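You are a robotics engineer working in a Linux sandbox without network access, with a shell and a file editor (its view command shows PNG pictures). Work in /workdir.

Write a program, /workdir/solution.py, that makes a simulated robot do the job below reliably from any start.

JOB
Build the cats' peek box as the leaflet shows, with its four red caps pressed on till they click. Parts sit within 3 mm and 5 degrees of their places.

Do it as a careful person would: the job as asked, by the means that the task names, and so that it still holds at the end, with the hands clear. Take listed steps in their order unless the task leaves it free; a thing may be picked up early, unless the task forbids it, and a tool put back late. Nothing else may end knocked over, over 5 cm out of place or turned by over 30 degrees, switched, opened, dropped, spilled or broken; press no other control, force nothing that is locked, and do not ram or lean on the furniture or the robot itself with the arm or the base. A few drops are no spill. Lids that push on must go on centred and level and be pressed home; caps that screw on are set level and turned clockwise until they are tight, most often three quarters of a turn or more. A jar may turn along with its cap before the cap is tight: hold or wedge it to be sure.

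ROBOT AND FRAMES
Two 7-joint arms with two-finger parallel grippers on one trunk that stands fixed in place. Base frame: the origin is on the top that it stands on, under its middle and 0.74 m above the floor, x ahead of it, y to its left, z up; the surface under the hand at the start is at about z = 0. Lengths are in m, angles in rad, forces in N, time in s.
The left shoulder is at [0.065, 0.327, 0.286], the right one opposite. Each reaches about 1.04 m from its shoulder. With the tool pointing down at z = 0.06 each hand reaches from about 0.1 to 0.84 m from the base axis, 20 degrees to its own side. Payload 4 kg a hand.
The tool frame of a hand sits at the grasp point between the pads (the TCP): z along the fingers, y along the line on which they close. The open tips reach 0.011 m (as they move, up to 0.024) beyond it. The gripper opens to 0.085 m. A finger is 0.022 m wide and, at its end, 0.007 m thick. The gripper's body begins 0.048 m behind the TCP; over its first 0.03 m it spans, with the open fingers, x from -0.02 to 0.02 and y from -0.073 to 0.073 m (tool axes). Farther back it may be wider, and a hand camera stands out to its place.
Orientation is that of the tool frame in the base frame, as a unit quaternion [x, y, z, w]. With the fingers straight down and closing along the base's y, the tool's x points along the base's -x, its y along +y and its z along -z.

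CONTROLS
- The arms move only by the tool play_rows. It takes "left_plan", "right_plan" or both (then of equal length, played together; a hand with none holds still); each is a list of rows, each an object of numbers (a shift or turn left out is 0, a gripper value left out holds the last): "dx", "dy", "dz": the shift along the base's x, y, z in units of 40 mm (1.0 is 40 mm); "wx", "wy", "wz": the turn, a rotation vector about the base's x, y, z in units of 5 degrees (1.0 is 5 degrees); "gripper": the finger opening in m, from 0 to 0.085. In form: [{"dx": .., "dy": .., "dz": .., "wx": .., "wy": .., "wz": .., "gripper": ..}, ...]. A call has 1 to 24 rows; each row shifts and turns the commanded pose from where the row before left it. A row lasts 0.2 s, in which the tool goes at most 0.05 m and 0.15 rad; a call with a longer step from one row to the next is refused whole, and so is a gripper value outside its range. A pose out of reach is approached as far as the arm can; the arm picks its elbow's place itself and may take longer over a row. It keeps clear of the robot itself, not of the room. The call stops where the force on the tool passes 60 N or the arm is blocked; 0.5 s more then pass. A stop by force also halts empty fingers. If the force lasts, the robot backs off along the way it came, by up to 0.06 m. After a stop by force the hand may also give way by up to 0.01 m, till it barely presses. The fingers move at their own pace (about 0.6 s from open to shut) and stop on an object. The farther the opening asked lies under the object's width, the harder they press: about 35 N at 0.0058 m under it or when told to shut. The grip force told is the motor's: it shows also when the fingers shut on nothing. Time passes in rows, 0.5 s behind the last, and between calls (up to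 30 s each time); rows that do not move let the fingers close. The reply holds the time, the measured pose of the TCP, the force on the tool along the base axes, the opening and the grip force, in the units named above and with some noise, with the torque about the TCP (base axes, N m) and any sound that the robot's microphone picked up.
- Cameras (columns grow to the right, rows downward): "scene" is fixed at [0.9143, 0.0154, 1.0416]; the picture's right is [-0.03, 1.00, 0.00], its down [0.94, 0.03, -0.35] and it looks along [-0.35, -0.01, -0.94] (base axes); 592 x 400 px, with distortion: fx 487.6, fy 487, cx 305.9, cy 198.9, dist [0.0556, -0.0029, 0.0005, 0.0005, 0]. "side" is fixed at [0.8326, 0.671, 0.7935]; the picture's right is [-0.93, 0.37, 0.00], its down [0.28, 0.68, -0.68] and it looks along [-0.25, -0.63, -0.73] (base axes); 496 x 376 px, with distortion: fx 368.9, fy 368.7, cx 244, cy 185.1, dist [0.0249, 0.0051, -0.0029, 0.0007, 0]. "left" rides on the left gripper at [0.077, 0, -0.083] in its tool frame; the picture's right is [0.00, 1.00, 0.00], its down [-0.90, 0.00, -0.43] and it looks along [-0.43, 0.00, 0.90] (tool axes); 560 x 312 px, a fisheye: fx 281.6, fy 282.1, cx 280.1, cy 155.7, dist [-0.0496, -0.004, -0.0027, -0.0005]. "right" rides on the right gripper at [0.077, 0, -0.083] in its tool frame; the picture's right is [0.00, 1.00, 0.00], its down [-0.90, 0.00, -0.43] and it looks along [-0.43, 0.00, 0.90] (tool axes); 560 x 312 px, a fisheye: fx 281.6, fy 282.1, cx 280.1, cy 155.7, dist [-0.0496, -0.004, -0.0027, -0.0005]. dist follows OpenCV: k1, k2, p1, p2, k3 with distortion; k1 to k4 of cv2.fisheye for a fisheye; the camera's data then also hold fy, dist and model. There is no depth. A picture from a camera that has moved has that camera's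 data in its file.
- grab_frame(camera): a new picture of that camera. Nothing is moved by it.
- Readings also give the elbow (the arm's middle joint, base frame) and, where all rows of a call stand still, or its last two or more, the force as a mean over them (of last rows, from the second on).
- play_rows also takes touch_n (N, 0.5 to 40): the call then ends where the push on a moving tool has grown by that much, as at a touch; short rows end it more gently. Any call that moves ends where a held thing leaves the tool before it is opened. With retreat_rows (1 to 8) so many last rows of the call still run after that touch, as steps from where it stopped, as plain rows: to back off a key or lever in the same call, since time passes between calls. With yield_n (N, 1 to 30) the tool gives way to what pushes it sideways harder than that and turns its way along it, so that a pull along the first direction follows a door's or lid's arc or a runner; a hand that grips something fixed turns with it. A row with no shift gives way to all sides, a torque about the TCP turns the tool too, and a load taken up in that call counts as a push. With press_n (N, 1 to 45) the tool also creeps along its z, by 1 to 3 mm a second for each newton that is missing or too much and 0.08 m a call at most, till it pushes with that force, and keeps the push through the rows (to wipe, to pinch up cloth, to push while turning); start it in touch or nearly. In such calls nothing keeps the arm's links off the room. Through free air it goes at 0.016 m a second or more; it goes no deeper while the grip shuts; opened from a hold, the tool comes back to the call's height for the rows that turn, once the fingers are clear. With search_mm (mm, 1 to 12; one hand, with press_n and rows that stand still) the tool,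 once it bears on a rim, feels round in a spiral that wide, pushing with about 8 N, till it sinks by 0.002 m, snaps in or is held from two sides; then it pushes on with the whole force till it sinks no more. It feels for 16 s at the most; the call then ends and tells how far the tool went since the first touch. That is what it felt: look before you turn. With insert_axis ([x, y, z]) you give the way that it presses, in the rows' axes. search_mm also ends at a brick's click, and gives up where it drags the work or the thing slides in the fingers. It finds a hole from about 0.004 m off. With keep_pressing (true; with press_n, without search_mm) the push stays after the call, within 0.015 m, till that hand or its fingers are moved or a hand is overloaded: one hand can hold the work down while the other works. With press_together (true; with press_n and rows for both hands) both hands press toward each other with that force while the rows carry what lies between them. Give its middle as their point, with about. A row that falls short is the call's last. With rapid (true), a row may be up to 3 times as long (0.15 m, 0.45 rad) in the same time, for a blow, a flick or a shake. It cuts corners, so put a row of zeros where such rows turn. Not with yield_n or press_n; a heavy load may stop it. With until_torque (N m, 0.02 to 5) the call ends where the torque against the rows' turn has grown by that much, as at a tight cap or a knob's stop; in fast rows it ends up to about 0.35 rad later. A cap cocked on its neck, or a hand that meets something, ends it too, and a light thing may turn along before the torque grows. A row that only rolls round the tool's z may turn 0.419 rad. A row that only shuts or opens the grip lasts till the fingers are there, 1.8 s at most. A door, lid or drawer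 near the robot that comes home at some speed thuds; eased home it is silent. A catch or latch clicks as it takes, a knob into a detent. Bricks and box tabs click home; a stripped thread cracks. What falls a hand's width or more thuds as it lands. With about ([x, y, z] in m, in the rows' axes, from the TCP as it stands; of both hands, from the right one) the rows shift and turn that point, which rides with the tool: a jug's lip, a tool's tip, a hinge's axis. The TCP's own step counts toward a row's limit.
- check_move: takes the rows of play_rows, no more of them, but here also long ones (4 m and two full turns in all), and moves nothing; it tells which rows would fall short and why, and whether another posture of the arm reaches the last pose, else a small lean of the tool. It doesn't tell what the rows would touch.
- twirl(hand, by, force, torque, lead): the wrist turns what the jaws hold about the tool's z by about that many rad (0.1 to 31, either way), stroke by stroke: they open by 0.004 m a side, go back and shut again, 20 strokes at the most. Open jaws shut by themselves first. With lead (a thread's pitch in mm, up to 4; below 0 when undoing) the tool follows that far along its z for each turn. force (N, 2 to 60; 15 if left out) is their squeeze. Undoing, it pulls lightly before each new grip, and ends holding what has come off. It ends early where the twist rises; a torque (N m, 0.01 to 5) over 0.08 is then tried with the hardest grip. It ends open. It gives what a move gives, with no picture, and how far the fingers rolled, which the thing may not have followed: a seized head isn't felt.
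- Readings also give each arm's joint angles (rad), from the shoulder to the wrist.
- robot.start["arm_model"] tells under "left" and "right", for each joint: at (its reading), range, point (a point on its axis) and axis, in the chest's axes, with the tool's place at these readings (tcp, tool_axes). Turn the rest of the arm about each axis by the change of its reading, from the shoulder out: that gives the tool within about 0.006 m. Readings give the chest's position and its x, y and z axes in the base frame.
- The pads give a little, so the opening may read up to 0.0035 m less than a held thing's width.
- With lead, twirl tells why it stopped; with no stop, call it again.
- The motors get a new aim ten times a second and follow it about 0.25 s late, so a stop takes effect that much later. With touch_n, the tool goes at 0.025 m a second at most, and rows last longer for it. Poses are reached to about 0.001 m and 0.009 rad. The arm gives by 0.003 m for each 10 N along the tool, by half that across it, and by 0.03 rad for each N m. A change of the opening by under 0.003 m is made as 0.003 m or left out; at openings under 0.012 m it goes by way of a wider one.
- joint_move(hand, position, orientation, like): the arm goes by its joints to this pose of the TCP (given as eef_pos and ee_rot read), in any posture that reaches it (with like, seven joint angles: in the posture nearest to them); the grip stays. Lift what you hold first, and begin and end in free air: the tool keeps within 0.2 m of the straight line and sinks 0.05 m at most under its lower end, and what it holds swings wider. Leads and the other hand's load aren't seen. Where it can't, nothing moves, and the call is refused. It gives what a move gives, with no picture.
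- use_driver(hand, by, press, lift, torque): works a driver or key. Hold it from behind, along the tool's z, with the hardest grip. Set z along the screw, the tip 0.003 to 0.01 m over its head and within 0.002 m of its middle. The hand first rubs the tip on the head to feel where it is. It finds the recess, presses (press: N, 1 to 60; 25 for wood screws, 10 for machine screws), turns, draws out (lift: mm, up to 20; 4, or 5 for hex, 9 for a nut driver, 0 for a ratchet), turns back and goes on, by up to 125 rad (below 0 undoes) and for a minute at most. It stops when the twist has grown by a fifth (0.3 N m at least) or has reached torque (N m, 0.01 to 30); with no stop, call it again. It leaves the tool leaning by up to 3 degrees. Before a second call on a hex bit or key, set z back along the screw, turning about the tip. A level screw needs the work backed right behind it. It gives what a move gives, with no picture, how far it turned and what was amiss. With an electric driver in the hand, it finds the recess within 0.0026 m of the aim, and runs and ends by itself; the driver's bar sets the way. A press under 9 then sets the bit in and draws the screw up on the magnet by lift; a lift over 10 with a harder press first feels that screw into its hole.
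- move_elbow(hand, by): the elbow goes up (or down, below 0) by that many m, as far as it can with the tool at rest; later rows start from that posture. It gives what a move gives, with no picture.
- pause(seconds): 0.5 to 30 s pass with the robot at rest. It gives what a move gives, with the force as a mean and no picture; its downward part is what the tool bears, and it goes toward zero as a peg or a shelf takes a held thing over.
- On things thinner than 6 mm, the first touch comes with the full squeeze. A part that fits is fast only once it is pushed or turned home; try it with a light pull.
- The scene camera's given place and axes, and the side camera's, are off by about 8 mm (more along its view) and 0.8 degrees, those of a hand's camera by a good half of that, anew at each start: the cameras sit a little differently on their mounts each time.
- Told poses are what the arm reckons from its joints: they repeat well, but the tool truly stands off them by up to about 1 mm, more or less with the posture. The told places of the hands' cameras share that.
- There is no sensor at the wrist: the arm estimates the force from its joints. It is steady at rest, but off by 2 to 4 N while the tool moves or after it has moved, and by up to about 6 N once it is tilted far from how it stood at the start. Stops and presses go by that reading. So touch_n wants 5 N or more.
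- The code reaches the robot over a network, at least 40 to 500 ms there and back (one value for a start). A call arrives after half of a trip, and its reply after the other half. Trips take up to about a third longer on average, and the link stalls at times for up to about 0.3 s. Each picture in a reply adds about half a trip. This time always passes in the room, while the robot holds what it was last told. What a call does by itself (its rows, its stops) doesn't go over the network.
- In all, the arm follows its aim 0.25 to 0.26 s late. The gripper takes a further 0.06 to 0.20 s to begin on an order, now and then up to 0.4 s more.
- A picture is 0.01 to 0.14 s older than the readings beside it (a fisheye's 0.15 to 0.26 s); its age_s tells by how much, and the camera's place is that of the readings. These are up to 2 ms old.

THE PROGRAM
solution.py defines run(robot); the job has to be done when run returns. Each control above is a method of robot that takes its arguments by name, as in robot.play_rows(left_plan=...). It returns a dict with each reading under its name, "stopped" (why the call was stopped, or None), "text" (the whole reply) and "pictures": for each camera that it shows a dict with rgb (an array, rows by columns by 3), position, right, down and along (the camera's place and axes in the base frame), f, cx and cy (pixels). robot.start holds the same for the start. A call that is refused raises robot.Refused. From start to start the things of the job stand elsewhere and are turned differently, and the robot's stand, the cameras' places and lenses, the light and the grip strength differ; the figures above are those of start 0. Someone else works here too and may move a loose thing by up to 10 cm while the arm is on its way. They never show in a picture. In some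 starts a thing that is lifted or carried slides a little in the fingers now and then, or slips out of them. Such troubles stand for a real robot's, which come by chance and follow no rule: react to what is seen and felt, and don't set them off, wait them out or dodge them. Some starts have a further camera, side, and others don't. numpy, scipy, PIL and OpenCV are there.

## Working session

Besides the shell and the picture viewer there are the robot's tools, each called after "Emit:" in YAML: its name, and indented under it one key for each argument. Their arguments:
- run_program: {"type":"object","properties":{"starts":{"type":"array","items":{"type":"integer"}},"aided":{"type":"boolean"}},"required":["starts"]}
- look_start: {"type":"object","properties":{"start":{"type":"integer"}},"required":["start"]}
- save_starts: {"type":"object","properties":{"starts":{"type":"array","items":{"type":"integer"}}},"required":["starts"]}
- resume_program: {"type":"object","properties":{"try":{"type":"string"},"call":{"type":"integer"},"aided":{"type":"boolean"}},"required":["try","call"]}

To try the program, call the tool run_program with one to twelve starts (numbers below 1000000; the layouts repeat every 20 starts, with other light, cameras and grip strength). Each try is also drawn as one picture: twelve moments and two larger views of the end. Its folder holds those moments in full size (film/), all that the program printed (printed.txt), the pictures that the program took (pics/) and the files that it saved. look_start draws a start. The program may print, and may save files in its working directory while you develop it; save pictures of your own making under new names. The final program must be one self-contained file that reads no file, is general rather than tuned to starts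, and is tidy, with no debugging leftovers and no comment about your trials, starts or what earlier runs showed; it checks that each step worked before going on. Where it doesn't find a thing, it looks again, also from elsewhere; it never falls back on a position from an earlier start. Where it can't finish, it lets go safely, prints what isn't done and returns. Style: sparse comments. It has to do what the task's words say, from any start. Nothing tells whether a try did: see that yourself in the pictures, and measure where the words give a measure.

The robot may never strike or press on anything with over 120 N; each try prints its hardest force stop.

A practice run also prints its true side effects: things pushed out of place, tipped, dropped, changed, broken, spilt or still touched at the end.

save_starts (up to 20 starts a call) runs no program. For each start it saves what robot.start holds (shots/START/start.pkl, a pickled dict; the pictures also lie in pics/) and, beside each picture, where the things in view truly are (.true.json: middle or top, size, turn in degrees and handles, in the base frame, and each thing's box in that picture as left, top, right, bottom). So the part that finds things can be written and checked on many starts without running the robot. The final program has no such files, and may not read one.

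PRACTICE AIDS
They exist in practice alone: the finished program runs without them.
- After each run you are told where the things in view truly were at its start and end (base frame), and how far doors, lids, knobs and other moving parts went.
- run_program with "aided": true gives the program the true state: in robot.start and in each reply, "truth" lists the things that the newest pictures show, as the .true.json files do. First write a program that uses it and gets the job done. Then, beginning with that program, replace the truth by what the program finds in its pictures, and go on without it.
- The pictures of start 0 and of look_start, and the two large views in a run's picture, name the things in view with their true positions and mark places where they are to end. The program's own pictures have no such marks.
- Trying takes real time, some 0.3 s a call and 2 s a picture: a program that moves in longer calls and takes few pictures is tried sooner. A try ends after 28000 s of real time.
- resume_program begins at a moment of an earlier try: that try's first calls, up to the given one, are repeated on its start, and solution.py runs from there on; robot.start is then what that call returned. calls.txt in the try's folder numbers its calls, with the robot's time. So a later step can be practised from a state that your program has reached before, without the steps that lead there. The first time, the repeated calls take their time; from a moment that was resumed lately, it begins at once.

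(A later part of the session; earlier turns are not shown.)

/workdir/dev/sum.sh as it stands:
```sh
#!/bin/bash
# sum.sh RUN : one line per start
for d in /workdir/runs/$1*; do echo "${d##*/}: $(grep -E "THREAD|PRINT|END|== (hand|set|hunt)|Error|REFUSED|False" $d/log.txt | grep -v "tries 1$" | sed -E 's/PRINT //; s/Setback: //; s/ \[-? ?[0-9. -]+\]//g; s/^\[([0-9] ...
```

Emit:
run_program:
  starts: [264,266,267,268,269,270,272,274,276,277]
  aided: true

```text
start 264: the program ran to its end; ended at 1422 s after 860 calls; force stops 0; side effects: none; picture: runs/020_start264/film.png
truly, at the start (base frame, m): corner post middle [0.543, -0.404, 0.013], turned 161.0 degrees; corner post middle [0.635, -0.239, 0.053], turned 90.0 degrees; corner post middle [0.635, -0.173, 0.053], turned 0.0 degrees; corner post middle [0.635, -0.107, 0.053], turned 180.0 degrees; long wall middle [0.455, 0.355, 0.038], turned 90.0 degrees; short wall middle [0.555, 0.355, 0.039], turned 90.0 degrees; long wall middle [0.405, 0.355, 0.038], turned 90.0 degrees; short wall middle [0.505, 0.355, 0.039], turned 90.0 degrees; long divider middle [0.655, 0.355, 0.04], turned 90.0 degrees; short divider middle [0.605, 0.355, 0.041], turned 90.0 degrees; peek box lid middle [0.465, -0.205, 0.033], turned 90.0 degrees; post cap middle [0.648, -0.01, 0.02], turned 90.0 degrees; post cap middle [0.633, 0.072, 0.02], turned -89.0 degrees; post cap middle [0.648, 0.11, 0.02], turned 90.0 degrees; post cap middle [0.648, 0.17, 0.02], turned 90.0 degrees; peek box floor middle [0.5, 0.08, 0.018], turned 90.0 degrees
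truly, at the end (base frame, m): corner post middle [0.568, 0.178, 0.057], turned 180.0 degrees; corner post middle [0.568, -0.017, 0.057], turned 88.0 degrees; corner post middle [0.434, -0.016, 0.057], turned 2.0 degrees; corner post middle [0.434, 0.178, 0.057], turned -88.0 degrees; long wall middle [0.568, 0.081, 0.054], turned -90.0 degrees; short wall middle [0.501, 0.178, 0.055], turned 180.0 degrees; long wall middle [0.434, 0.081, 0.054], turned 90.0 degrees; short wall middle [0.501, -0.016, 0.055], turned 0.0 degrees; long divider middle [0.501, 0.081, 0.052], turned -90.0 degrees; short divider middle [0.501, 0.081, 0.053], turned 180.0 degrees; peek box lid middle [0.5, 0.081, 0.099], turned 90.0 degrees; post cap middle [0.434, -0.016, 0.1], turned 12.0 degrees; post cap middle [0.434, 0.178, 0.1], turned -83.0 degrees; post cap middle [0.568, -0.017, 0.1], turned -17.0 degrees; post cap middle [0.568, 0.178, 0.1], turned -170.0 degrees; tea towel middle [0.75, -0.702, 0.142], its own corners [[0.917, -0.815, 0.14], [0.915, -0.811, 0.142], [0.908, -0.812, 0.143], [0.904, -0.812, 0.146]], 27% lying open

start 266: the program ran to its end; ended at 1695 s after 923 calls; force stops 0; side effects: none; picture: runs/020_start266/film.png
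truly, at the start (base frame, m): corner post middle [0.582, -0.325, 0.042], turned -102.0 degrees; corner post middle [0.693, -0.374, 0.013], turned -174.0 degrees; corner post middle [0.645, -0.37, 0.013], turned -172.0 degrees; corner post middle [0.635, -0.057, 0.053], turned 180.0 degrees; long wall middle [0.455, 0.405, 0.038], turned 90.0 degrees; short wall middle [0.555, 0.405, 0.039], turned 90.0 degrees; long wall middle [0.405, 0.405, 0.038], turned 90.0 degrees; short wall middle [0.505, 0.405, 0.039], turned 90.0 degrees; long divider middle [0.655, 0.405, 0.04], turned 90.0 degrees; short divider middle [0.605, 0.405, 0.041], turned 90.0 degrees; peek box lid middle [0.465, -0.155, 0.033], turned 90.0 degrees; post cap middle [0.648, 0.04, 0.02], turned 90.0 degrees; post cap middle [0.693, 0.138, 0.02], turned -175.0 degrees; post cap middle [0.648, 0.16, 0.02], turned 90.0 degrees; post cap middle [0.713, 0.177, 0.014], turned 2.0 degrees; peek box floor middle [0.5, 0.13, 0.018], turned 90.0 degrees
truly, at the end (base frame, m): corner post middle [0.568, 0.032, 0.057], turned 90.0 degrees; corner post middle [0.568, 0.227, 0.057], turned -180.0 degrees; corner post middle [0.434, 0.227, 0.057], turned -90.0 degrees; corner post middle [0.434, 0.033, 0.057], turned 0.0 degrees; long wall middle [0.434, 0.129, 0.054], turned -90.0 degrees; short wall middle [0.501, 0.226, 0.055], turned 0.0 degrees; long wall middle [0.568, 0.129, 0.054], turned 90.0 degrees; short wall middle [0.502, 0.032, 0.055], turned -180.0 degrees; long divider middle [0.501, 0.129, 0.052], turned 90.0 degrees; short divider middle [0.501, 0.129, 0.053], turned 0.0 degrees; peek box lid middle [0.501, 0.13, 0.099], turned -90.0 degrees; post cap middle [0.568, 0.227, 0.1],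 turned -17.0 degrees; post cap middle [0.434, 0.033, 0.1], turned 177.0 degrees; post cap middle [0.568, 0.032, 0.1], turned -179.0 degrees; post cap middle [0.434, 0.227, 0.1], turned 70.0 degrees; tea towel middle [0.75, -0.652, 0.142], its own corners [[0.917, -0.765, 0.14], [0.915, -0.761, 0.142], [0.908, -0.762, 0.143], [0.904, -0.762, 0.146]], 27% lying open

start 267: the program ran to its end; ended at 1227 s after 674 calls; force stops 0; side effects: none; picture: runs/020_start267/film.png
truly, at the start (base frame, m): corner post middle [0.635, -0.405, 0.053], turned 180.0 degrees; corner post middle [0.655, -0.465, 0.042], turned -95.0 degrees; corner post middle [0.635, -0.273, 0.053], turned 0.0 degrees; corner post middle [0.635, -0.207, 0.053], turned 180.0 degrees; long wall middle [0.455, 0.255, 0.038], turned 90.0 degrees; short wall middle [0.555, 0.255, 0.039], turned 90.0 degrees; long wall middle [0.405, 0.255, 0.038], turned 90.0 degrees; short wall middle [0.505, 0.255, 0.039], turned 90.0 degrees; long divider middle [0.655, 0.255, 0.04], turned 90.0 degrees; short divider middle [0.605, 0.255, 0.041], turned 90.0 degrees; peek box lid middle [0.465, -0.305, 0.033], turned 90.0 degrees; post cap middle [0.648, -0.11, 0.02], turned 90.0 degrees; post cap middle [0.681, -0.023, 0.02], turned -179.0 degrees; post cap middle [0.587, -0.23, 0.02], turned 115.0 degrees; post cap middle [0.648, 0.07, 0.02], turned 90.0 degrees; peek box floor middle [0.5, -0.02, 0.018], turned 90.0 degrees
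truly, at the end (base frame, m): corner post middle [0.434, -0.117, 0.057], turned 0.0 degrees; corner post middle [0.574, -0.299, 0.023], turned -168.0 degrees; corner post middle [0.434, 0.077, 0.057], turned -89.0 degrees; corner post middle [0.568, 0.077, 0.057], turned 180.0 degrees; long wall middle [0.455, 0.255, 0.038], turned 90.0 degrees; short wall middle [0.555, 0.255, 0.039], turned 90.0 degrees; long wall middle [0.405, 0.255, 0.038], turned 90.0 degrees; short wall middle [0.505, 0.255, 0.039], turned 90.0 degrees; long divider middle [0.501, -0.02, 0.052], turned 90.0 degrees; short divider middle [0.501, -0.02, 0.053], turned 180.0 degrees; peek box lid middle [0.464, -0.305, 0.033], turned 90.0 degrees; post cap middle [0.646, -0.104, 0.02], turned 79.0 degrees; post cap middle [0.681, -0.023, 0.02], turned -179.0 degrees; post cap middle [0.589, -0.225, 0.02], turned 115.0 degrees; post cap middle [0.648, 0.07, 0.02], turned 90.0 degrees

start 268: the program ran to its end; ended at 1167 s after 734 calls; force stops 0; side effects: none; picture: runs/020_start268/film.png
truly, at the start (base frame, m): corner post middle [0.568, -0.406, 0.013], turned -16.0 degrees; corner post middle [0.628, -0.371, 0.042], turned 86.0 degrees; corner post middle [0.635, -0.173, 0.053], turned 0.0 degrees; corner post middle [0.635, -0.107, 0.053], turned 180.0 degrees; long wall middle [0.455, 0.355, 0.038], turned 90.0 degrees; short wall middle [0.555, 0.355, 0.039], turned 90.0 degrees; long wall middle [0.405, 0.355, 0.038], turned 90.0 degrees; short wall middle [0.505, 0.355, 0.039], turned 90.0 degrees; long divider middle [0.655, 0.355, 0.04], turned 90.0 degrees; short divider middle [0.605, 0.355, 0.041], turned 90.0 degrees; peek box lid middle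 [0.465, -0.205, 0.033], turned 90.0 degrees; post cap middle [0.49, 0.264, 0.02], turned -93.0 degrees; post cap middle [0.648, 0.05, 0.02], turned 90.0 degrees; post cap middle [0.648, 0.11, 0.02], turned 90.0 degrees; post cap middle [0.648, 0.17, 0.02], turned 90.0 degrees; peek box floor middle [0.5, 0.08, 0.018], turned 90.0 degrees
truly, at the end (base frame, m): corner post middle [0.568, 0.177, 0.057], turned 180.0 degrees; corner post middle [0.434, -0.017, 0.057], turned 0.0 degrees; corner post middle [0.434, 0.176, 0.057], turned -89.0 degrees; corner post middle [0.568, -0.017, 0.057], turned 90.0 degrees; long wall middle [0.434, 0.08, 0.054], turned 90.0 degrees; short wall middle [0.501, -0.017, 0.055], turned -180.0 degrees; long wall middle [0.568, 0.08, 0.054], turned -90.0 degrees; short wall middle [0.501, 0.177, 0.055], turned -180.0 degrees; long divider middle [0.5, 0.08, 0.052], turned 90.0 degrees; short divider middle [0.501, 0.079, 0.053], turned -180.0 degrees; peek box lid middle [0.5, 0.08, 0.099], turned 90.0 degrees; post cap middle [0.434, -0.017, 0.1], turned 115.0 degrees; post cap middle [0.568, -0.017, 0.1], turned -30.0 degrees; post cap middle [0.568, 0.177, 0.1], turned 108.0 degrees; post cap middle [0.434, 0.176, 0.1], turned 104.0 degrees; tea towel middle [0.75, -0.702, 0.142], its own corners [[0.917, -0.815, 0.14], [0.915, -0.811, 0.142], [0.908, -0.812, 0.143], [0.904, -0.812, 0.146]], 27% lying open

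start 269: the program ran to its end; ended at 1460 s after 817 calls; force stops 0; side effects: none; picture: runs/020_start269/film.png
truly, at the start (base frame, m): corner post middle [0.635, -0.405, 0.053], turned 180.0 degrees; corner post middle [0.616, -0.467, 0.042], turned 11.0 degrees; corner post middle [0.561, -0.473, 0.042], turned -44.0 degrees; corner post middle [0.635, -0.207, 0.053], turned 180.0 degrees; long wall middle [0.455, 0.255, 0.038], turned 90.0 degrees; short wall middle [0.555, 0.255, 0.039], turned 90.0 degrees; long wall middle [0.405, 0.255, 0.038], turned 90.0 degrees; short wall middle [0.505, 0.255, 0.039], turned 90.0 degrees; long divider middle [0.655, 0.255, 0.04], turned 90.0 degrees; short divider middle [0.605, 0.255, 0.041], turned 90.0 degrees; peek box lid middle [0.465, -0.305, 0.033], turned 90.0 degrees; post cap middle [0.648, -0.11, 0.02], turned 90.0 degrees; post cap middle [0.626, -0.031, 0.02], turned 6.0 degrees; post cap middle [0.733, 0.213, 0.01], turned -157.0 degrees; post cap middle [0.712, 0.185, 0.014], turned 142.0 degrees; peek box floor middle [0.5, -0.02, 0.018], turned 90.0 degrees
truly, at the end (base frame, m): corner post middle [0.433, -0.116, 0.057], turned 0.0 degrees; corner post middle [0.434, 0.077, 0.057], turned -90.0 degrees; corner post middle [0.568, 0.077, 0.057], turned 180.0 degrees; corner post middle [0.567, -0.117, 0.057], turned 90.0 degrees; long wall middle [0.568, -0.019, 0.054], turned -90.0 degrees; short wall middle [0.5, -0.116, 0.055], turned -180.0 degrees; long wall middle [0.433, -0.019, 0.054], turned -90.0 degrees; short wall middle [0.501, 0.077, 0.055], turned 0.0 degrees; long divider middle [0.5, -0.02, 0.052], turned 90.0 degrees; short divider middle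 [0.5, -0.02, 0.053], turned 180.0 degrees; peek box lid middle [0.5, -0.02, 0.099], turned -90.0 degrees; post cap middle [0.433, -0.116, 0.1], turned 99.0 degrees; post cap middle [0.567, -0.117, 0.1], turned 6.0 degrees; post cap middle [0.434, 0.077, 0.1], turned 115.0 degrees; post cap middle [0.568, 0.077, 0.1], turned 0.0 degrees

start 270: the program ran to its end; ended at 1465 s after 776 calls; force stops 0; side effects: none; picture: runs/020_start270/film.png
truly, at the start (base frame, m): corner post middle [0.585, -0.322, 0.052], turned -169.0 degrees; corner post middle [0.635, -0.239, 0.053], turned 90.0 degrees; corner post middle [0.602, -0.367, 0.042], turned -103.0 degrees; corner post middle [0.635, -0.107, 0.053], turned -180.0 degrees; long wall middle [0.455, 0.355, 0.038], turned 90.0 degrees; short wall middle [0.555, 0.355, 0.039], turned 90.0 degrees; long wall middle [0.405, 0.355, 0.038], turned 90.0 degrees; short wall middle [0.505, 0.355, 0.039], turned 90.0 degrees; long divider middle [0.655, 0.355, 0.04], turned 90.0 degrees; short divider middle [0.605, 0.355, 0.041], turned 90.0 degrees; peek box lid middle [0.465, -0.205, 0.033], turned 90.0 degrees; post cap middle [0.687, -0.12, 0.02], turned 57.0 degrees; post cap middle [0.482, 0.235, 0.02], turned -149.0 degrees; post cap middle [0.67, 0.076, 0.02], turned 137.0 degrees; post cap middle [0.648, 0.17, 0.02], turned 90.0 degrees; peek box floor middle [0.5, 0.08, 0.018], turned 90.0 degrees
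truly, at the end (base frame, m): corner post middle [0.568, -0.016, 0.057], turned 90.0 degrees; corner post middle [0.434, -0.016, 0.057], turned 1.0 degrees; corner post middle [0.568, 0.178, 0.057], turned 180.0 degrees; corner post middle [0.434, 0.177, 0.057], turned -90.0 degrees; long wall middle [0.568, 0.081, 0.054], turned 90.0 degrees; short wall middle [0.501, -0.016, 0.055], turned 0.0 degrees; long wall middle [0.434, 0.08, 0.054], turned 90.0 degrees; short wall middle [0.501, 0.178, 0.055], turned 0.0 degrees; long divider middle [0.5, 0.081, 0.052], turned 90.0 degrees; short divider middle [0.5, 0.08, 0.053], turned -180.0 degrees; peek box lid middle [0.501, 0.081, 0.099], turned 90.0 degrees; post cap middle [0.568, -0.016, 0.1], turned 75.0 degrees; post cap middle [0.434, 0.177, 0.1], turned 28.0 degrees; post cap middle [0.568, 0.178, 0.1], turned 163.0 degrees; post cap middle [0.434, -0.016, 0.1], turned 158.0 degrees; tea towel middle [0.75, -0.701, 0.142], its own corners [[0.917, -0.815, 0.14], [0.915, -0.811, 0.142], [0.909, -0.812, 0.143], [0.904, -0.812, 0.146]], 27% lying open

start 272: the program ran to its end; ended at 1205 s after 727 calls; force stops 0; side effects: none; picture: runs/020_start272/film.png
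truly, at the start (base frame, m): corner post middle [0.582, -0.469, 0.042], turned -12.0 degrees; corner post middle [0.635, -0.339, 0.053], turned 90.0 degrees; corner post middle [0.635, -0.273, 0.053], turned 0.0 degrees; corner post middle [0.69, -0.226, 0.052], turned 179.0 degrees; long wall middle [0.455, 0.255, 0.038], turned 90.0 degrees; short wall middle [0.555, 0.255, 0.039], turned 90.0 degrees; long wall middle [0.405, 0.255, 0.038], turned 90.0 degrees; short wall middle [0.505, 0.255, 0.039], turned 90.0 degrees; long divider middle [0.655, 0.255, 0.04], turned 90.0 degrees; short divider middle [0.605, 0.255, 0.041], turned 90.0 degrees; peek box lid middle [0.465, -0.305, 0.033], turned 90.0 degrees; post cap middle [0.648, -0.11, 0.02], turned 90.0 degrees; post cap middle [0.512, 0.126, 0.02], turned 45.0 degrees; post cap middle [0.712, -0.021, 0.014], turned -72.0 degrees; post cap middle [0.648, 0.07, 0.02], turned 90.0 degrees; peek box floor middle [0.5, -0.02, 0.018], turned 90.0 degrees
truly, at the end (base frame, m): corner post middle [0.434, -0.117, 0.057], turned 0.0 degrees; corner post middle [0.434, 0.077, 0.057], turned -90.0 degrees; corner post middle [0.568, 0.078, 0.057], turned -180.0 degrees; corner post middle [0.567, -0.117, 0.057], turned 89.0 degrees; long wall middle [0.433, -0.02, 0.054], turned 90.0 degrees; short wall middle [0.5, -0.117, 0.055], turned 0.0 degrees; long wall middle [0.568, -0.02, 0.054], turned 90.0 degrees; short wall middle [0.501, 0.077, 0.055], turned 180.0 degrees; long divider middle [0.501, -0.02, 0.052], turned -90.0 degrees; short divider middle [0.501, -0.019, 0.053], turned 180.0 degrees; peek box lid middle [0.5, -0.02, 0.099], turned -90.0 degrees; post cap middle [0.434, 0.077, 0.1],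 turned -166.0 degrees; post cap middle [0.568, 0.078, 0.1], turned 36.0 degrees; post cap middle [0.567, -0.117, 0.1], turned -139.0 degrees; post cap middle [0.434, -0.117, 0.1], turned -27.0 degrees

start 274: the program ran to its end; ended at 1609 s after 803 calls; force stops 0; side effects: none; picture: runs/020_start274/film.png
truly, at the start (base frame, m): corner post middle [0.627, -0.511, 0.013], turned -143.0 degrees; corner post middle [0.671, -0.468, 0.042], turned 178.0 degrees; corner post middle [0.635, -0.273, 0.053], turned 0.0 degrees; corner post middle [0.635, -0.207, 0.053], turned -180.0 degrees; long wall middle [0.455, 0.255, 0.038], turned 90.0 degrees; short wall middle [0.555, 0.255, 0.039], turned 90.0 degrees; long wall middle [0.405, 0.255, 0.038], turned 90.0 degrees; short wall middle [0.505, 0.255, 0.039], turned 90.0 degrees; long divider middle [0.655, 0.255, 0.04], turned 90.0 degrees; short divider middle [0.605, 0.255, 0.041], turned 90.0 degrees; peek box lid middle [0.437, -0.347, 0.033], turned 92.0 degrees; post cap middle [0.648, -0.11, 0.02], turned 90.0 degrees; post cap middle [0.685, -0.221, 0.02], turned 176.0 degrees; post cap middle [0.648, 0.01, 0.02], turned 90.0 degrees; post cap middle [0.648, 0.07, 0.02], turned 90.0 degrees; peek box leaflet middle [0.222, 0.024, 0.133], turned 84.0 degrees
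truly, at the end (base frame, m): corner post middle [0.568, 0.077, 0.057], turned -180.0 degrees; corner post middle [0.434, -0.117, 0.057], turned 0.0 degrees; corner post middle [0.568, -0.117, 0.057], turned 90.0 degrees; corner post middle [0.434, 0.077, 0.057], turned -90.0 degrees; long wall middle [0.434, -0.019, 0.054], turned -90.0 degrees; short wall middle [0.501, 0.077, 0.055], turned 0.0 degrees; long wall middle [0.568, -0.02, 0.054], turned -90.0 degrees; short wall middle [0.501, -0.117, 0.055], turned 0.0 degrees; long divider middle [0.501, -0.02, 0.052], turned -90.0 degrees; short divider middle [0.501, -0.02, 0.053], turned 180.0 degrees; peek box lid middle [0.501, -0.02, 0.099], turned -90.0 degrees; post cap middle [0.568, -0.117, 0.1], turned -144.0 degrees; post cap middle [0.434, -0.117, 0.1], turned 101.0 degrees; post cap middle [0.568, 0.077, 0.1], turned 127.0 degrees; post cap middle [0.434, 0.077, 0.1], turned 114.0 degrees

start 276: the program ran to its end; ended at 1173 s after 731 calls; force stops 0; side effects: none; picture: runs/020_start276/film.png
truly, at the start (base frame, m): corner post middle [0.553, -0.274, 0.042], turned -101.0 degrees; corner post middle [0.599, -0.315, 0.013], turned 152.0 degrees; corner post middle [0.635, -0.073, 0.053], turned 0.0 degrees; corner post middle [0.595, -0.024, 0.052], turned -168.0 degrees; long wall middle [0.455, 0.455, 0.038], turned 90.0 degrees; short wall middle [0.555, 0.455, 0.039], turned 90.0 degrees; long wall middle [0.405, 0.455, 0.038], turned 90.0 degrees; short wall middle [0.505, 0.455, 0.039], turned 90.0 degrees; long divider middle [0.655, 0.455, 0.04], turned 90.0 degrees; short divider middle [0.605, 0.455, 0.041], turned 90.0 degrees; peek box lid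 middle [0.465, -0.105, 0.033], turned 90.0 degrees; post cap middle [0.511, 0.347, 0.02], turned -29.0 degrees; post cap middle [0.648, 0.15, 0.02], turned 90.0 degrees; post cap middle [0.648, 0.21, 0.02], turned 90.0 degrees; post cap middle [0.648, 0.27, 0.02], turned 90.0 degrees; peek box floor middle [0.5, 0.18, 0.018], turned 90.0 degrees
truly, at the end (base frame, m): corner post middle [0.568, 0.083, 0.057], turned 90.0 degrees; corner post middle [0.568, 0.277, 0.057], turned 180.0 degrees; corner post middle [0.434, 0.082, 0.057], turned 0.0 degrees; corner post middle [0.434, 0.276, 0.057], turned -90.0 degrees; long wall middle [0.568, 0.18, 0.054], turned 90.0 degrees; short wall middle [0.501, 0.277, 0.055], turned 0.0 degrees; long wall middle [0.434, 0.179, 0.054], turned 90.0 degrees; short wall middle [0.501, 0.082, 0.055], turned 0.0 degrees; long divider middle [0.5, 0.18, 0.052], turned 90.0 degrees; short divider middle [0.5, 0.18, 0.053], turned -180.0 degrees; peek box lid middle [0.501, 0.179, 0.099], turned 90.0 degrees; post cap middle [0.434, 0.276, 0.1], turned -112.0 degrees; post cap middle [0.568, 0.277, 0.1], turned 113.0 degrees; post cap middle [0.434, 0.082, 0.1], turned 166.0 degrees; post cap middle [0.568, 0.083, 0.1], turned 9.0 degrees; tea towel middle [0.75, -0.602, 0.142], its own corners [[0.917, -0.715, 0.14], [0.915, -0.711, 0.142], [0.908, -0.712, 0.143], [0.904, -0.712, 0.146]], 27% lying open

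start 277: the program ran to its end; ended at 1131 s after 717 calls; force stops 0; side effects: none; picture: runs/020_start277/film.png
truly, at the start (base frame, m): corner post middle [0.59, -0.329, 0.052], turned 67.0 degrees; corner post middle [0.677, -0.322, 0.052], turned -16.0 degrees; corner post middle [0.635, -0.173, 0.053], turned 0.0 degrees; corner post middle [0.635, -0.107, 0.053], turned -180.0 degrees; long wall middle [0.455, 0.355, 0.038], turned 90.0 degrees; short wall middle [0.555, 0.355, 0.039], turned 90.0 degrees; long wall middle [0.405, 0.355, 0.038], turned 90.0 degrees; short wall middle [0.505, 0.355, 0.039], turned 90.0 degrees; long divider middle [0.655, 0.355, 0.04], turned 90.0 degrees; short divider middle [0.605, 0.355, 0.041], turned 90.0 degrees; peek box lid middle [0.465, -0.205, 0.033], turned 90.0 degrees; post cap middle [0.691, 0.068, 0.02], turned -91.0 degrees; post cap middle [0.648, 0.05, 0.02], turned 90.0 degrees; post cap middle [0.648, 0.11, 0.02], turned 90.0 degrees; post cap middle [0.519, 0.253, 0.02], turned 121.0 degrees; peek box floor middle [0.5, 0.08, 0.018], turned 90.0 degrees
truly, at the end (base frame, m): corner post middle [0.568, 0.177, 0.057], turned 179.0 degrees; corner post middle [0.434, -0.017, 0.057], turned 1.0 degrees; corner post middle [0.568, -0.017, 0.057], turned 89.0 degrees; corner post middle [0.434, 0.177, 0.057], turned -90.0 degrees; long wall middle [0.568, 0.079, 0.054], turned 90.0 degrees; short wall middle [0.501, -0.017, 0.055], turned 0.0 degrees; long wall middle [0.434, 0.08, 0.054], turned 90.0 degrees; short wall middle [0.502, 0.177, 0.055], turned -180.0 degrees; long divider middle [0.501, 0.08, 0.052], turned 90.0 degrees; short divider middle [0.501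, 0.08, 0.053], turned 180.0 degrees; peek box lid middle [0.501, 0.08, 0.099], turned -90.0 degrees; post cap middle [0.434, 0.177, 0.1], turned -6.0 degrees; post cap middle [0.434, -0.017, 0.1], turned 75.0 degrees; post cap middle [0.568, 0.177, 0.1], turned 164.0 degrees; post cap middle [0.568, -0.017, 0.1], turned 115.0 degrees; tea towel middle [0.75, -0.701, 0.142], its own corners [[0.917, -0.815, 0.14], [0.915, -0.811, 0.142], [0.909, -0.812, 0.143], [0.904, -0.812, 0.146]], 27% lying open
```

```bash
cd /workdir; dev/sum.sh 020 30; echo; awk '/PRINT/{f=1} f{print}' runs/020_start267/log.txt | grep -v -E "^\[[0-9 ]+\] (sits|register|      lower)" | cut -c1-210 | head -50
```

```text
020_start264: 270 THREAD post 12 tries 5|331 THREAD post 12 tries 6|331 the post does not go in|375 == hand_over  #79|473 THREAD long wall 58 tries 2|544 THREAD long wall 58 tries 4|860 Not done: []|860 END cpu 235 MB 330|
020_start266: 245 the fingers could not get round the post|276 the fingers could not get round the post|309 the fingers could not get round the post|341 the fingers could not get round the post|374 the fingers could not get round the post|407 == hand_over  #99|458 == hand_over  #109|518 REFUSED joint_move it found no way there; nothing moved|520 REFUSED joint_move it found no way there; nothing moved|737 REFUSED joint_move it found no way there; nothing moved|757 THREAD lid 15 tries 2|920 Not done: []|920 END cpu 276 MB 326|
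020_start267: 214 THREAD post 12 tries 2|263 lost a post|276 == hunt post #57|351 the post has shifted in the hand|351 == set_down  #67|353 lost a post|366 == hunt post #73|418 == hand_over  #81|458 THREAD post 12 tries 2|465 there is no way to take a post|488 there is no way to take a post|506 there is no way to take a post|524 there is no way to take a post|542 there is no way to take a post|560 there is no way to take a post|578 there is no way to take a post|596 there is no way to take a post|614 there is no way to take a post|632 there is no way to take a post|650 there is no way to take a post|668 there is no way to take a post|674 Not done: ['post', 'long wall', 'short wall', 'lid', 'cap']|674 END cpu 236 MB 326|
020_start268: 276 == hand_over  #55|517 THREAD short wall 58 tries 2|734 Not done: []|734 END cpu 214 MB 336|
020_start269: 286 lost a post|299 == hunt post #60|344 == hand_over  #67|767 == hand_over  #167|817 Not done: []|817 END cpu 236 MB 335|
020_start270: 300 THREAD post 12 tries 2|360 THREAD long wall 58 tries 2|549 lost a lid|562 == hunt lid #137|776 Not done: []|776 END cpu 217 MB 336|
020_start272: 237 THREAD post 12 tries 2|727 Not done: []|727 END cpu 216 MB 336|
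020_start274: 81 == hunt post #10|110 == hunt cap #14|350 == hand_over  #64|803 Not done: []|803 END cpu 232 MB 336|
020_start276: 239 THREAD post 12 tries 2|283 == hand_over  #56|519 THREAD short wall 58 tries 2|731 Not done: []|731 END cpu 203 MB 337|
020_start277: 350 THREAD long wall 58 tries 2|717 Not done: []|717 END cpu 204 MB 335|

[263 476] PRINT Setback: lost a post
[263 476] == review  #52
[276 501] == hunt post #57
[294 537] cand post [((0.64), [693, -144, 23]), ((0.64), [693, -144, 23])] #58
[294 537] cand post [((0.64), [693, -144, 23]), ((0.64), [693, -144, 23]), ((0.64), [693, -144, 23])] #59
[301 564] inspect post True +2 0.64 17 [ 672 -181   23] z[0.51 0.86 0.  ] yaw-31 true[-0.3  0.2 -0.1] yaw-31.0 tilt90 #60
[301 564] == add post #61
[314 593] cand post [((0.64), [655, -465, 42]), ((0.64), [655, -465, 42])] #62
[328 628] inspect post True +7 0.67 14 [ 655 -465    0] z[-0.  0.  1.] yaw-97 true[-0.3  0.   0. ] yaw-95.0 tilt0 #63
[338 647] cand post [((0.61), [693, -145, 23]), ((0.61), [693, -145, 23]), ((0.61), [693, -145, 23])] #64
[342 658] inspect post True +4 0.63 15 [ 672 -181   23] z[0.51 0.86 0.  ] yaw-31 true[-0.3  0.6 -0.3] yaw-31.0 tilt90 #65
[342 658] PLAN post 0.0 [ 655 -465    0] z[-0.  0.  1.] yaw-97 seat [97. 67.  5.] right [ 0  0 66] z[ 0.  0. -1.] yaw180 lean 0 0 cpu 0.2 #66
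[347 668] take right err [-0.03  0.08  0.34  0.16  0.21  0.01] true[-0.4  0.   0. ] yaw-95.0 tilt0
[348 669]    width 0.026 39.1 [0.1, -0.7, 0.4]
[351 675]     play_rows stopped in row 19 (right hand): the held thing left the tool
[351 675] PRINT Setback: the post has shifted in the hand
[351 675] == set_down  #67
[353 677]     play_rows stopped in row 8 (right hand): the held thing left the tool
[353 677] PRINT Setback: lost a post
[353 677] == review  #68
[366 702] == hunt post #73
[380 727] cand post [((0.7), [575, -299, 23]), ((0.7), [575, -299, 23])] #74
[386 746] inspect post True +2 0.71 24 [ 566 -257   23] z[ 0.21 -0.98  0.  ] yaw131 true[-0.8 -0.5 -0.2] yaw-168.0 tilt90 #75
[386 746] == add post #76
[396 762] cand post [((0.61), [693, -144, 23]), ((0.61), [693, -144, 23]), ((0.61), [693, -144, 23])] #77
[410 795] inspect post True +7 0.62 17 [ 672 -181   23] z[0.51 0.86 0.  ] yaw-31 true[-0.3  0.3 -0.2] yaw-31.0 tilt90 #78
[410 795] inspect post True +0 0.72 23 [ 566 -257   23] z[ 0.21 -0.98  0.  ] yaw103 true[-0.9 -0.7 -0.2] yaw-168.0 tilt90 #79
[410 795] PLAN post 3.82 [ 672 -181   23] z[0.51 0.86 0.  ] yaw-31 seat [-97.  67.   5.] right [  0 -20  28] z[ 0.  1. -0.] yaw-90 left [ 0  0 66] z[ 0.  0. -1.] yaw180 lean 0 0 cpu 0.8 #80
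[416 809] take right err [-0.66 -0.38  0.57  0.06 -0.09 -0.02] true[-0.   0.  -0.2] yaw-31.0 tilt90
[417 810]    width 0.0255 38.5 [-0.2, -1.8, 0.3]
[418 812] == hand_over  #81
[425 826] gauge [0.64 0.63 0.66] inhand [-0.2  0.1 -0.2 -0.1 -0.  -0.1] floor [0. 0. 0. 0.] obs [-0.7 -0.3  0.5] err  #82
[428 830] gauge [0.62 0.68 0.65] inhand [-0.1  0.1 -0.3 -0.2 -0.1 -0.1] floor [0. 0. 0. 0.] obs [-1.1 -0.4  0.2] err  #83
[429 833] take left err [ 1.25  1.34 -0.27 -0.33 -0.2   0.18] true[0.3 0.3 0.1] yaw-25.0 tilt50
[430 835]    width 0.026 39.3 [-0.9, -3.2, -1.3]
[443 860] gauge [0.65 0.58 0.79] inhand [-0.6  0.1 -0.4  0.1  0.  -0.1] floor [-0.4  0.4 -0.1  0.1] obs [-0.4 -0.6 -0.7] err [-1.   0.2 29.9  0.4  0.7 -0.4] #84
[446 863] gauge [0.66 0.61 0.79] inhand [-0.8  0.1 -0.5  0.2 -0.1 -0.1] floor [ 0.2  0.1 -0.1 -0. ] obs [-0.2 -0.3 -0.4] err [ 0.2  0.3 21.4  0.  -0.4  0.3] #85
[449 868]     play_rows stopped in row 5 (left hand): touch
[451 868] gauge [0.63 0.66 0.78] inhand [-0.9  0.1 -0.4  0.2 -0.2 -0.2] floor [-0.3 -0.  -0.   0. ] obs [-0.5 -0.6 -0.7] err [-0.1 -0.5 10.5 -0.1  0.3 -0.1] #86
[451 868]       lift [10.44 10.56]
[454 870] gauge [0.65 0.62 0.78] inhand [-0.9  0.1 -0.5  0.1 -0.2 -0.2] floor [ 0.4  0.1  0.2 -0. ] obs [-0.  -0.1 -0.4] err [ 0.1 -0.3 17.6  0.  -0.2 -0.1] #87
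[458 875] gauge [0.61 0.58 0.78] inhand [-1.   0.2 -0.4  0.1 -0.2 -0.3] floor [-0.1 -0.2 -0.2 -0. ] obs [-0.3 -0.5 -0.6] err [-0.7 -0.3  4.6 -0.1  0.2  0. ] #88
[458 875] THREAD post 12 tries 2
[459 878]     play_rows stopped in row 4 (left hand): touch
[461 878] gauge [0.65 0.6  0.78] inhand [-1.2  0.2 -0.4  0.1 -0.4 -0.3] floor [0.1 0.2 0.2 0. ] obs [-0.2 -0.1 -0.5] err [-0.6  0.2  0.6 -0.1  0.3  0.1] #89
[465 881] == add post #91
[465 881] PRINT Setback: there is no way to take a post
[465 881] == review  #92
[482 912] == add post #98
[488 924] inspect post True +2 0.73 23 [ 566 -257   23] z[ 0.21 -0.98  0.  ] yaw131 true[-0.6 -0.7 -0.1] yaw-168.0 tilt90 #99
```

```bash
cd /workdir && awk -F'[][ ]' '$2>=225 && $2<=372' runs/020_start264/log.txt | grep -v -E "^\[[0-9 ]+\] (register|    play)" | grep -v -E "lower (17.5|14.0|20.5)" | cut -c1-200
```

```text
[234 454] gauge [0.73 0.69 0.82] inhand [-0.1  0.5  0.9 -0.1 -0.1  0.2] floor [-0.3 -0.4 -0.6 -0. ] obs [-0.1 -0.1 -0.2] err [-0.3 -1.1 28.5 -0.2 -0.1 -0.2] #40
[237 456] gauge [0.75 0.69 0.83] inhand [-0.2  0.6  1.1 -0.2 -0.1  0.2] floor [0.2 0.2 0.1 0. ] obs [-0.3  0.2 -0.5] err [-0.3  0.3 20.7 -0.3 -0.  -0.3] #41
[240 462]       lower 4.5 [0. 0.] [-0.  -0.7  9.5 -0.3 -0.  -0.3] [0.8, -0.5, 1.7]
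[242 462] gauge [0.73 0.74 0.82] inhand [-0.4  0.7  1.1 -0.2 -0.1  0.1] floor [-0.1 -0.1  0.  -0. ] obs [-0.3  0.2 -0.3] err [-0.1 -0.6  9.3 -0.3  0.  -0.2] #42
[242 462]       lift [9.22 9.37]
[245 465] gauge [0.75 0.71 0.83] inhand [-0.2  0.7  1.  -0.2 -0.1  0.1] floor [ 0.1 -0.2  0.1  0. ] obs [-0.2  0.4 -0.4] err [-0.1 -0.5 18.1 -0.2  0.  -0.1] #43
[247 470]       lower 4.5 [0. 0.] [ 0.3  1.  10.6  0.2 -0.1  0.3] [0.9, -1.3, 1.2]
[249 470] gauge [0.74 0.72 0.82] inhand [-0.4  0.6  1.2 -0.2 -0.   0. ] floor [-0.   0.3 -0.  -0. ] obs [-0.2  0.2 -0.3] err [ 0.1  0.7 10.4  0.1 -0.2  0.4] #44
[249 470]       lift [10.4  10.33]
[252 472] gauge [0.75 0.71 0.83] inhand [-0.2  0.7  1.  -0.2 -0.   0.1] floor [-0.  -0.2 -0.1  0. ] obs [-0.3  0.1 -0.1] err [ 0.4  0.8 17.9  0.2 -0.3  0.3] #45
[254 477]       lower 4.5 [0.  0.6] [ 0.3 -0.2  9.6 -0.1  0.2 -0.2] [2.2, -1.0, 1.7]
[256 477] gauge [0.73 0.69 0.83] inhand [-0.3  0.6  1.1 -0.2 -0.1  0.1] floor [ 0.1 -0.   0.  -0. ] obs [-0.2  0.3 -0.4] err [ 0.1 -0.2  9.6 -0.1  0.3 -0.1] #46
[256 477]       lift [9.61 9.64]
[259 480] gauge [0.74 0.67 0.83] inhand [-0.2  0.7  1.  -0.3 -0.1  0.1] floor [ 0.1  0.1 -0.1  0. ] obs [-0.3  0.2 -0.5] err [ 0.1 -0.4 18.4  0.   0.2 -0.2] #47
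[261 484]       lower 4.5 [ 0.  -0.6] [-0.1 -0.9  8.9 -0.2  0.   0. ] [0.9, 1.3, 1.7]
[263 484] gauge [0.73 0.7  0.82] inhand [-0.6  0.7  1.3 -0.3 -0.1  0.1] floor [-0.3 -0.   0.2 -0. ] obs [-0.2  0.2 -0.2] err [-0.2 -0.9  8.4 -0.2  0.   0. ] #48
[263 484]       lift [8.33 8.44]
[266 487] gauge [0.74 0.64 0.83] inhand [-0.3  0.7  1.  -0.3 -0.2  0.2] floor [0.4 0.3 0.2 0. ] obs [-0.4  0.3 -0.9] err [-0.1 -0.8 18.5 -0.2  0.1  0. ] #49
[268 492]       lower 4.5 [0.7 0. ] [-0.3 -1.4  4.6 -0.2  0.1  0. ] [1.1, 0.8, 1.6]
[270 492] gauge [0.71 0.7  0.82] inhand [-0.5  0.7  1.1 -0.3 -0.2  0.1] floor [-0.1 -0.4 -0.2 -0. ] obs [-0.2  0.2 -0.2] err [-0.4 -1.   4.6 -0.2  0.1  0. ] #50
[270 492] THREAD post 12 tries 5
[271 495]       lower -1.8 [0.7 0. ] [-0.5 -0.6 -0.4  0.3  0.1 -0.5] [-0.7, -0.8, 4.9]
[273 495] gauge [0.74 0.7  0.82] inhand [-0.3  0.6  1.  -0.2 -0.2  0.2] floor [ 0.  -0.1  0.2 -0. ] obs [-0.4  0.3 -0.4] err [-0.4 -0.6 -0.4  0.4  0.1 -0.5] #51
[277 499] sits post True [ 0.   0.4  0.2  0.3 -0.  -0.8] misfit 0.7 [  0.72 241.45] lead 12 true[ 0.4 -0.9  0.4] yaw-90.0 tilt0 #52
[277 499] == add post #53
[277 499] PLAN post 0.0 [ 635 -238   11] z[ 0. -0.  1.] yaw90 seat [-97. -67.   5.] right [ 0  0 66] z[ 0.  0. -1.] yaw-90 lean 0 0 cpu 0.2 #54
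[283 511] take right err [-0.25 -0.07  0.19 -0.23  0.03  0.15] true[-0.8 -0.8 -0.1] yaw90.0 tilt0
[284 513]    width 0.026 39.7 [1.1, -0.8, 2.4]
[291 523] gauge [0.66 0.72 0.8 ] inhand [-0.2  0.5  0.6  0.1  0.   0.1] floor [-0.3 -0.   0.5  0.2] obs [-0.8 -0.  -0.2] err [-0.7 -0.3 28.7  0.2 -0.1  0. ] #55
[294 526] gauge [0.69 0.76 0.82] inhand [-0.2  0.7  0.7  0.1  0.1  0.1] floor [ 0.3  0.3 -0.1 -0.1] obs [-0.5 -0.5 -0.4] err [ 0.1 -0.2 20.3  0.2 -0.1  0.1] #56
[297 531]       lower 4.5 [0. 0.] [-0.3  0.9 10.8  0.3  0.1  0.1] [1.0, -1.4, 3.4]
[299 531] gauge [0.69 0.71 0.81] inhand [-0.1  0.7  0.7  0.1  0.2 -0. ] floor [-0.  -0.1  0.1  0. ] obs [-0.7 -0.3 -0.4] err [-0.2  1.  10.6  0.3 -0.1  0.2] #57
[299 531]       lift [10.52 10.66]
[302 534] gauge [0.68 0.73 0.82] inhand [-0.1  0.8  0.9  0.   0.3 -0.1] floor [-0.1 -0.  -0.3 -0. ] obs [-0.8 -0.5 -0.2] err [ 0.   0.  18.  -0.2 -0.5  0.3] #58
[304 539]       lower 4.5 [0. 0.] [ 0.6 -0.6  8.9 -0.  -0.  -0.1] [2.7, -0.7, 3.2]
[306 539] gauge [0.66 0.72 0.81] inhand [-0.2  0.8  1.   0.   0.3 -0.3] floor [-0.2  0.   0.3  0.1] obs [-1.  -0.2 -0.5] err [ 0.6 -0.8  8.5 -0.  -0.1  0. ] #59
[306 539]       lift [8.52 8.52]
[309 541] gauge [0.68 0.72 0.82] inhand [-0.   0.8  1.  -0.   0.4 -0.4] floor [ 0.3  0.1 -0.4 -0.1] obs [-0.5 -0.8 -0.3] err [ 0.4 -0.8 18.9 -0.  -0.2  0.2] #60
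[312 547]       lower 4.5 [0.  0.6] [ 0.1 -0.6  9.2  0.2 -0.2 -0.2] [2.9, -1.2, 1.4]
[314 547] gauge [0.66 0.73 0.82] inhand [-0.1  0.9  0.9 -0.   0.3 -0.4] floor [-0.2 -0.1  0.4  0. ] obs [-0.9 -0.4 -0.5] err [ 0.2 -0.6  8.9  0.2 -0.1 -0.2] #61
[314 547]       lift [8.88 8.96]
[317 550] gauge [0.69 0.72 0.82] inhand [-0.   0.9  1.  -0.1  0.5 -0.4] floor [-0.  -0.3 -0.1  0. ] obs [-0.9 -0.5 -0.2] err [ 0.1 -0.8 18.2  0.2 -0.1 -0.4] #62
[319 554]       lower 4.5 [ 0.  -0.6] [ 1.1 -0.7  9.5  0.1 -0.1  0.1] [1.1, 1.7, 2.8]
[321 554] gauge [0.66 0.66 0.81] inhand [ 0.   0.8  0.9 -0.   0.5 -0.5] floor [0.2 0.2 0.1 0. ] obs [-0.8 -0.4 -0.2] err [ 0.9 -0.9  9.5  0.1 -0.2  0.1] #63
[321 554]       lift [9.55 9.59]
[324 557] gauge [0.67 0.7  0.82] inhand [ 0.1  0.8  1.   0.   0.7 -0.5] floor [-0.   0.1 -0.5 -0.1] obs [-0.8 -1.  -0.2] err [ 0.6  0.2 17.9  0.2 -0.3  0.2] #64
[326 562]       lower 4.5 [0.7 0. ] [-0.   0.6 10.9 -0.1  0.2 -0.2] [1.7, -0.2, 1.7]
[328 562] gauge [0.67 0.7  0.82] inhand [ 0.3  0.8  0.7  0.   0.6 -0.5] floor [ 0.1  0.1  0.4 -0. ] obs [-0.5 -0.6 -0.3] err [ 0.1  0.6 10.8 -0.1  0.3 -0.3] #65
[328 562]       lift [10.8  10.76]
[331 564] gauge [0.68 0.68 0.82] inhand [ 0.2  0.8  0.7  0.   0.6 -0.5] floor [-0.1  0.   0.3  0. ] obs [-0.7 -0.1 -0.4] err [ 0.   0.4 17.6 -0.1  0.2 -0.3] #66
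[331 564] THREAD post 12 tries 6
[331 564] PRINT Setback: the post does not go in
[331 564]       lift [17.59 17.53]
[332 567] == review  #67
[347 599] sits post True [ 0.  -0.1  0.  -0.1  0.   0.4] misfit 0.2 [  0.76 368.02] lead 21 true[ 0.3 -0.4 -0.1] yaw-90.0 tilt0 #68
[347 599] sits post True [-0.3  0.1  0.   0.1 -0.1  0.3] misfit 0.5 [  0.74 283.73] lead 18 true[-0.1 -0.4  0. ] yaw1.0 tilt0 #69
[347 599] sits short divider True [ 0.1  0.2  0.1  0.2 -0.1  0.1] misfit 0.4 [  0.78 475.82] lead 9 true[-0.4 -0.2  0.3] yaw180.0 tilt0 #70
[347 599] sits long divider True [ 0.2  0.5  0.  -0.  -0.2  0. ] misfit 0.6 [  0.83 536.31] lead 8 true[ 0.6 -0.2 -0.7] yaw-90.0 tilt0 #71
[353 608] gauge [0.68 0.71 0.82] inhand [ 0.   0.9  0.8 -0.1  0.5 -0.6] floor [-0.3  0.  -0.4  0.1] obs [-0.9 -0.8 -0.3] err [-0.3  0.1 29.6 -0.2  0.3 -0.2] #72
[356 610] gauge [0.69 0.73 0.82] inhand [ 0.1  0.9  0.8 -0.1  0.5 -0.6] floor [-0.2  0.   0.1  0. ] obs [-1.  -0.8 -0.5] err [ 0.3 -0.3 20.5  0.1 -0.1 -0.2] #73
[359 616]       lower 4.5 [0. 0.] [ 0.4 -1.1  5.5 -0.4 -0.  -0. ] [1.3, -2.7, 4.4]
[361 616] gauge [0.62 0.72 0.81] inhand [ 0.1  0.9  0.8 -0.   0.4 -0.6] floor [ 0.2 -0.3  0.2  0. ] obs [-1.2 -0.5 -0.1] err [ 0.2 -0.8  5.4 -0.4  0.1 -0.1] #74
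[361 616] THREAD post 12 tries 1
[362 620]       lower -1.8 [0. 0.] [ 0.2 -0.5 -0.3 -0.2 -0.3 -0.1] [2.8, -2.9, 2.3]
[364 620] gauge [0.65 0.7  0.82] inhand [-0.1  0.9  0.8 -0.   0.4 -0.7] floor [-0.3  0.1 -0.1 -0. ] obs [-1.3 -0.5 -0.2] err [ 0.4 -0.6 -0.2 -0.2 -0.3  0. ] #75
[368 624] sits post True [-0.1 -0.2  0.  -0.  -0.3  0.1] misfit 0.5 [  0.75 241.03] lead 19 true[-0.2 -0.4  0.5] yaw90.0 tilt0 #76
[368 624] == add post #77
[368 624] PLAN post 3.84 [ 557 -364   13] z[-0.32 -0.95 -0.  ] yaw161 seat [ 97. -67.   5.] right [  0 -20  28] z[ 0.  1. -0.] yaw-90 left [ 0  0 66] z[ 0.  0. -1.] yaw180 lean 0 0 cpu 0.6 #78
```

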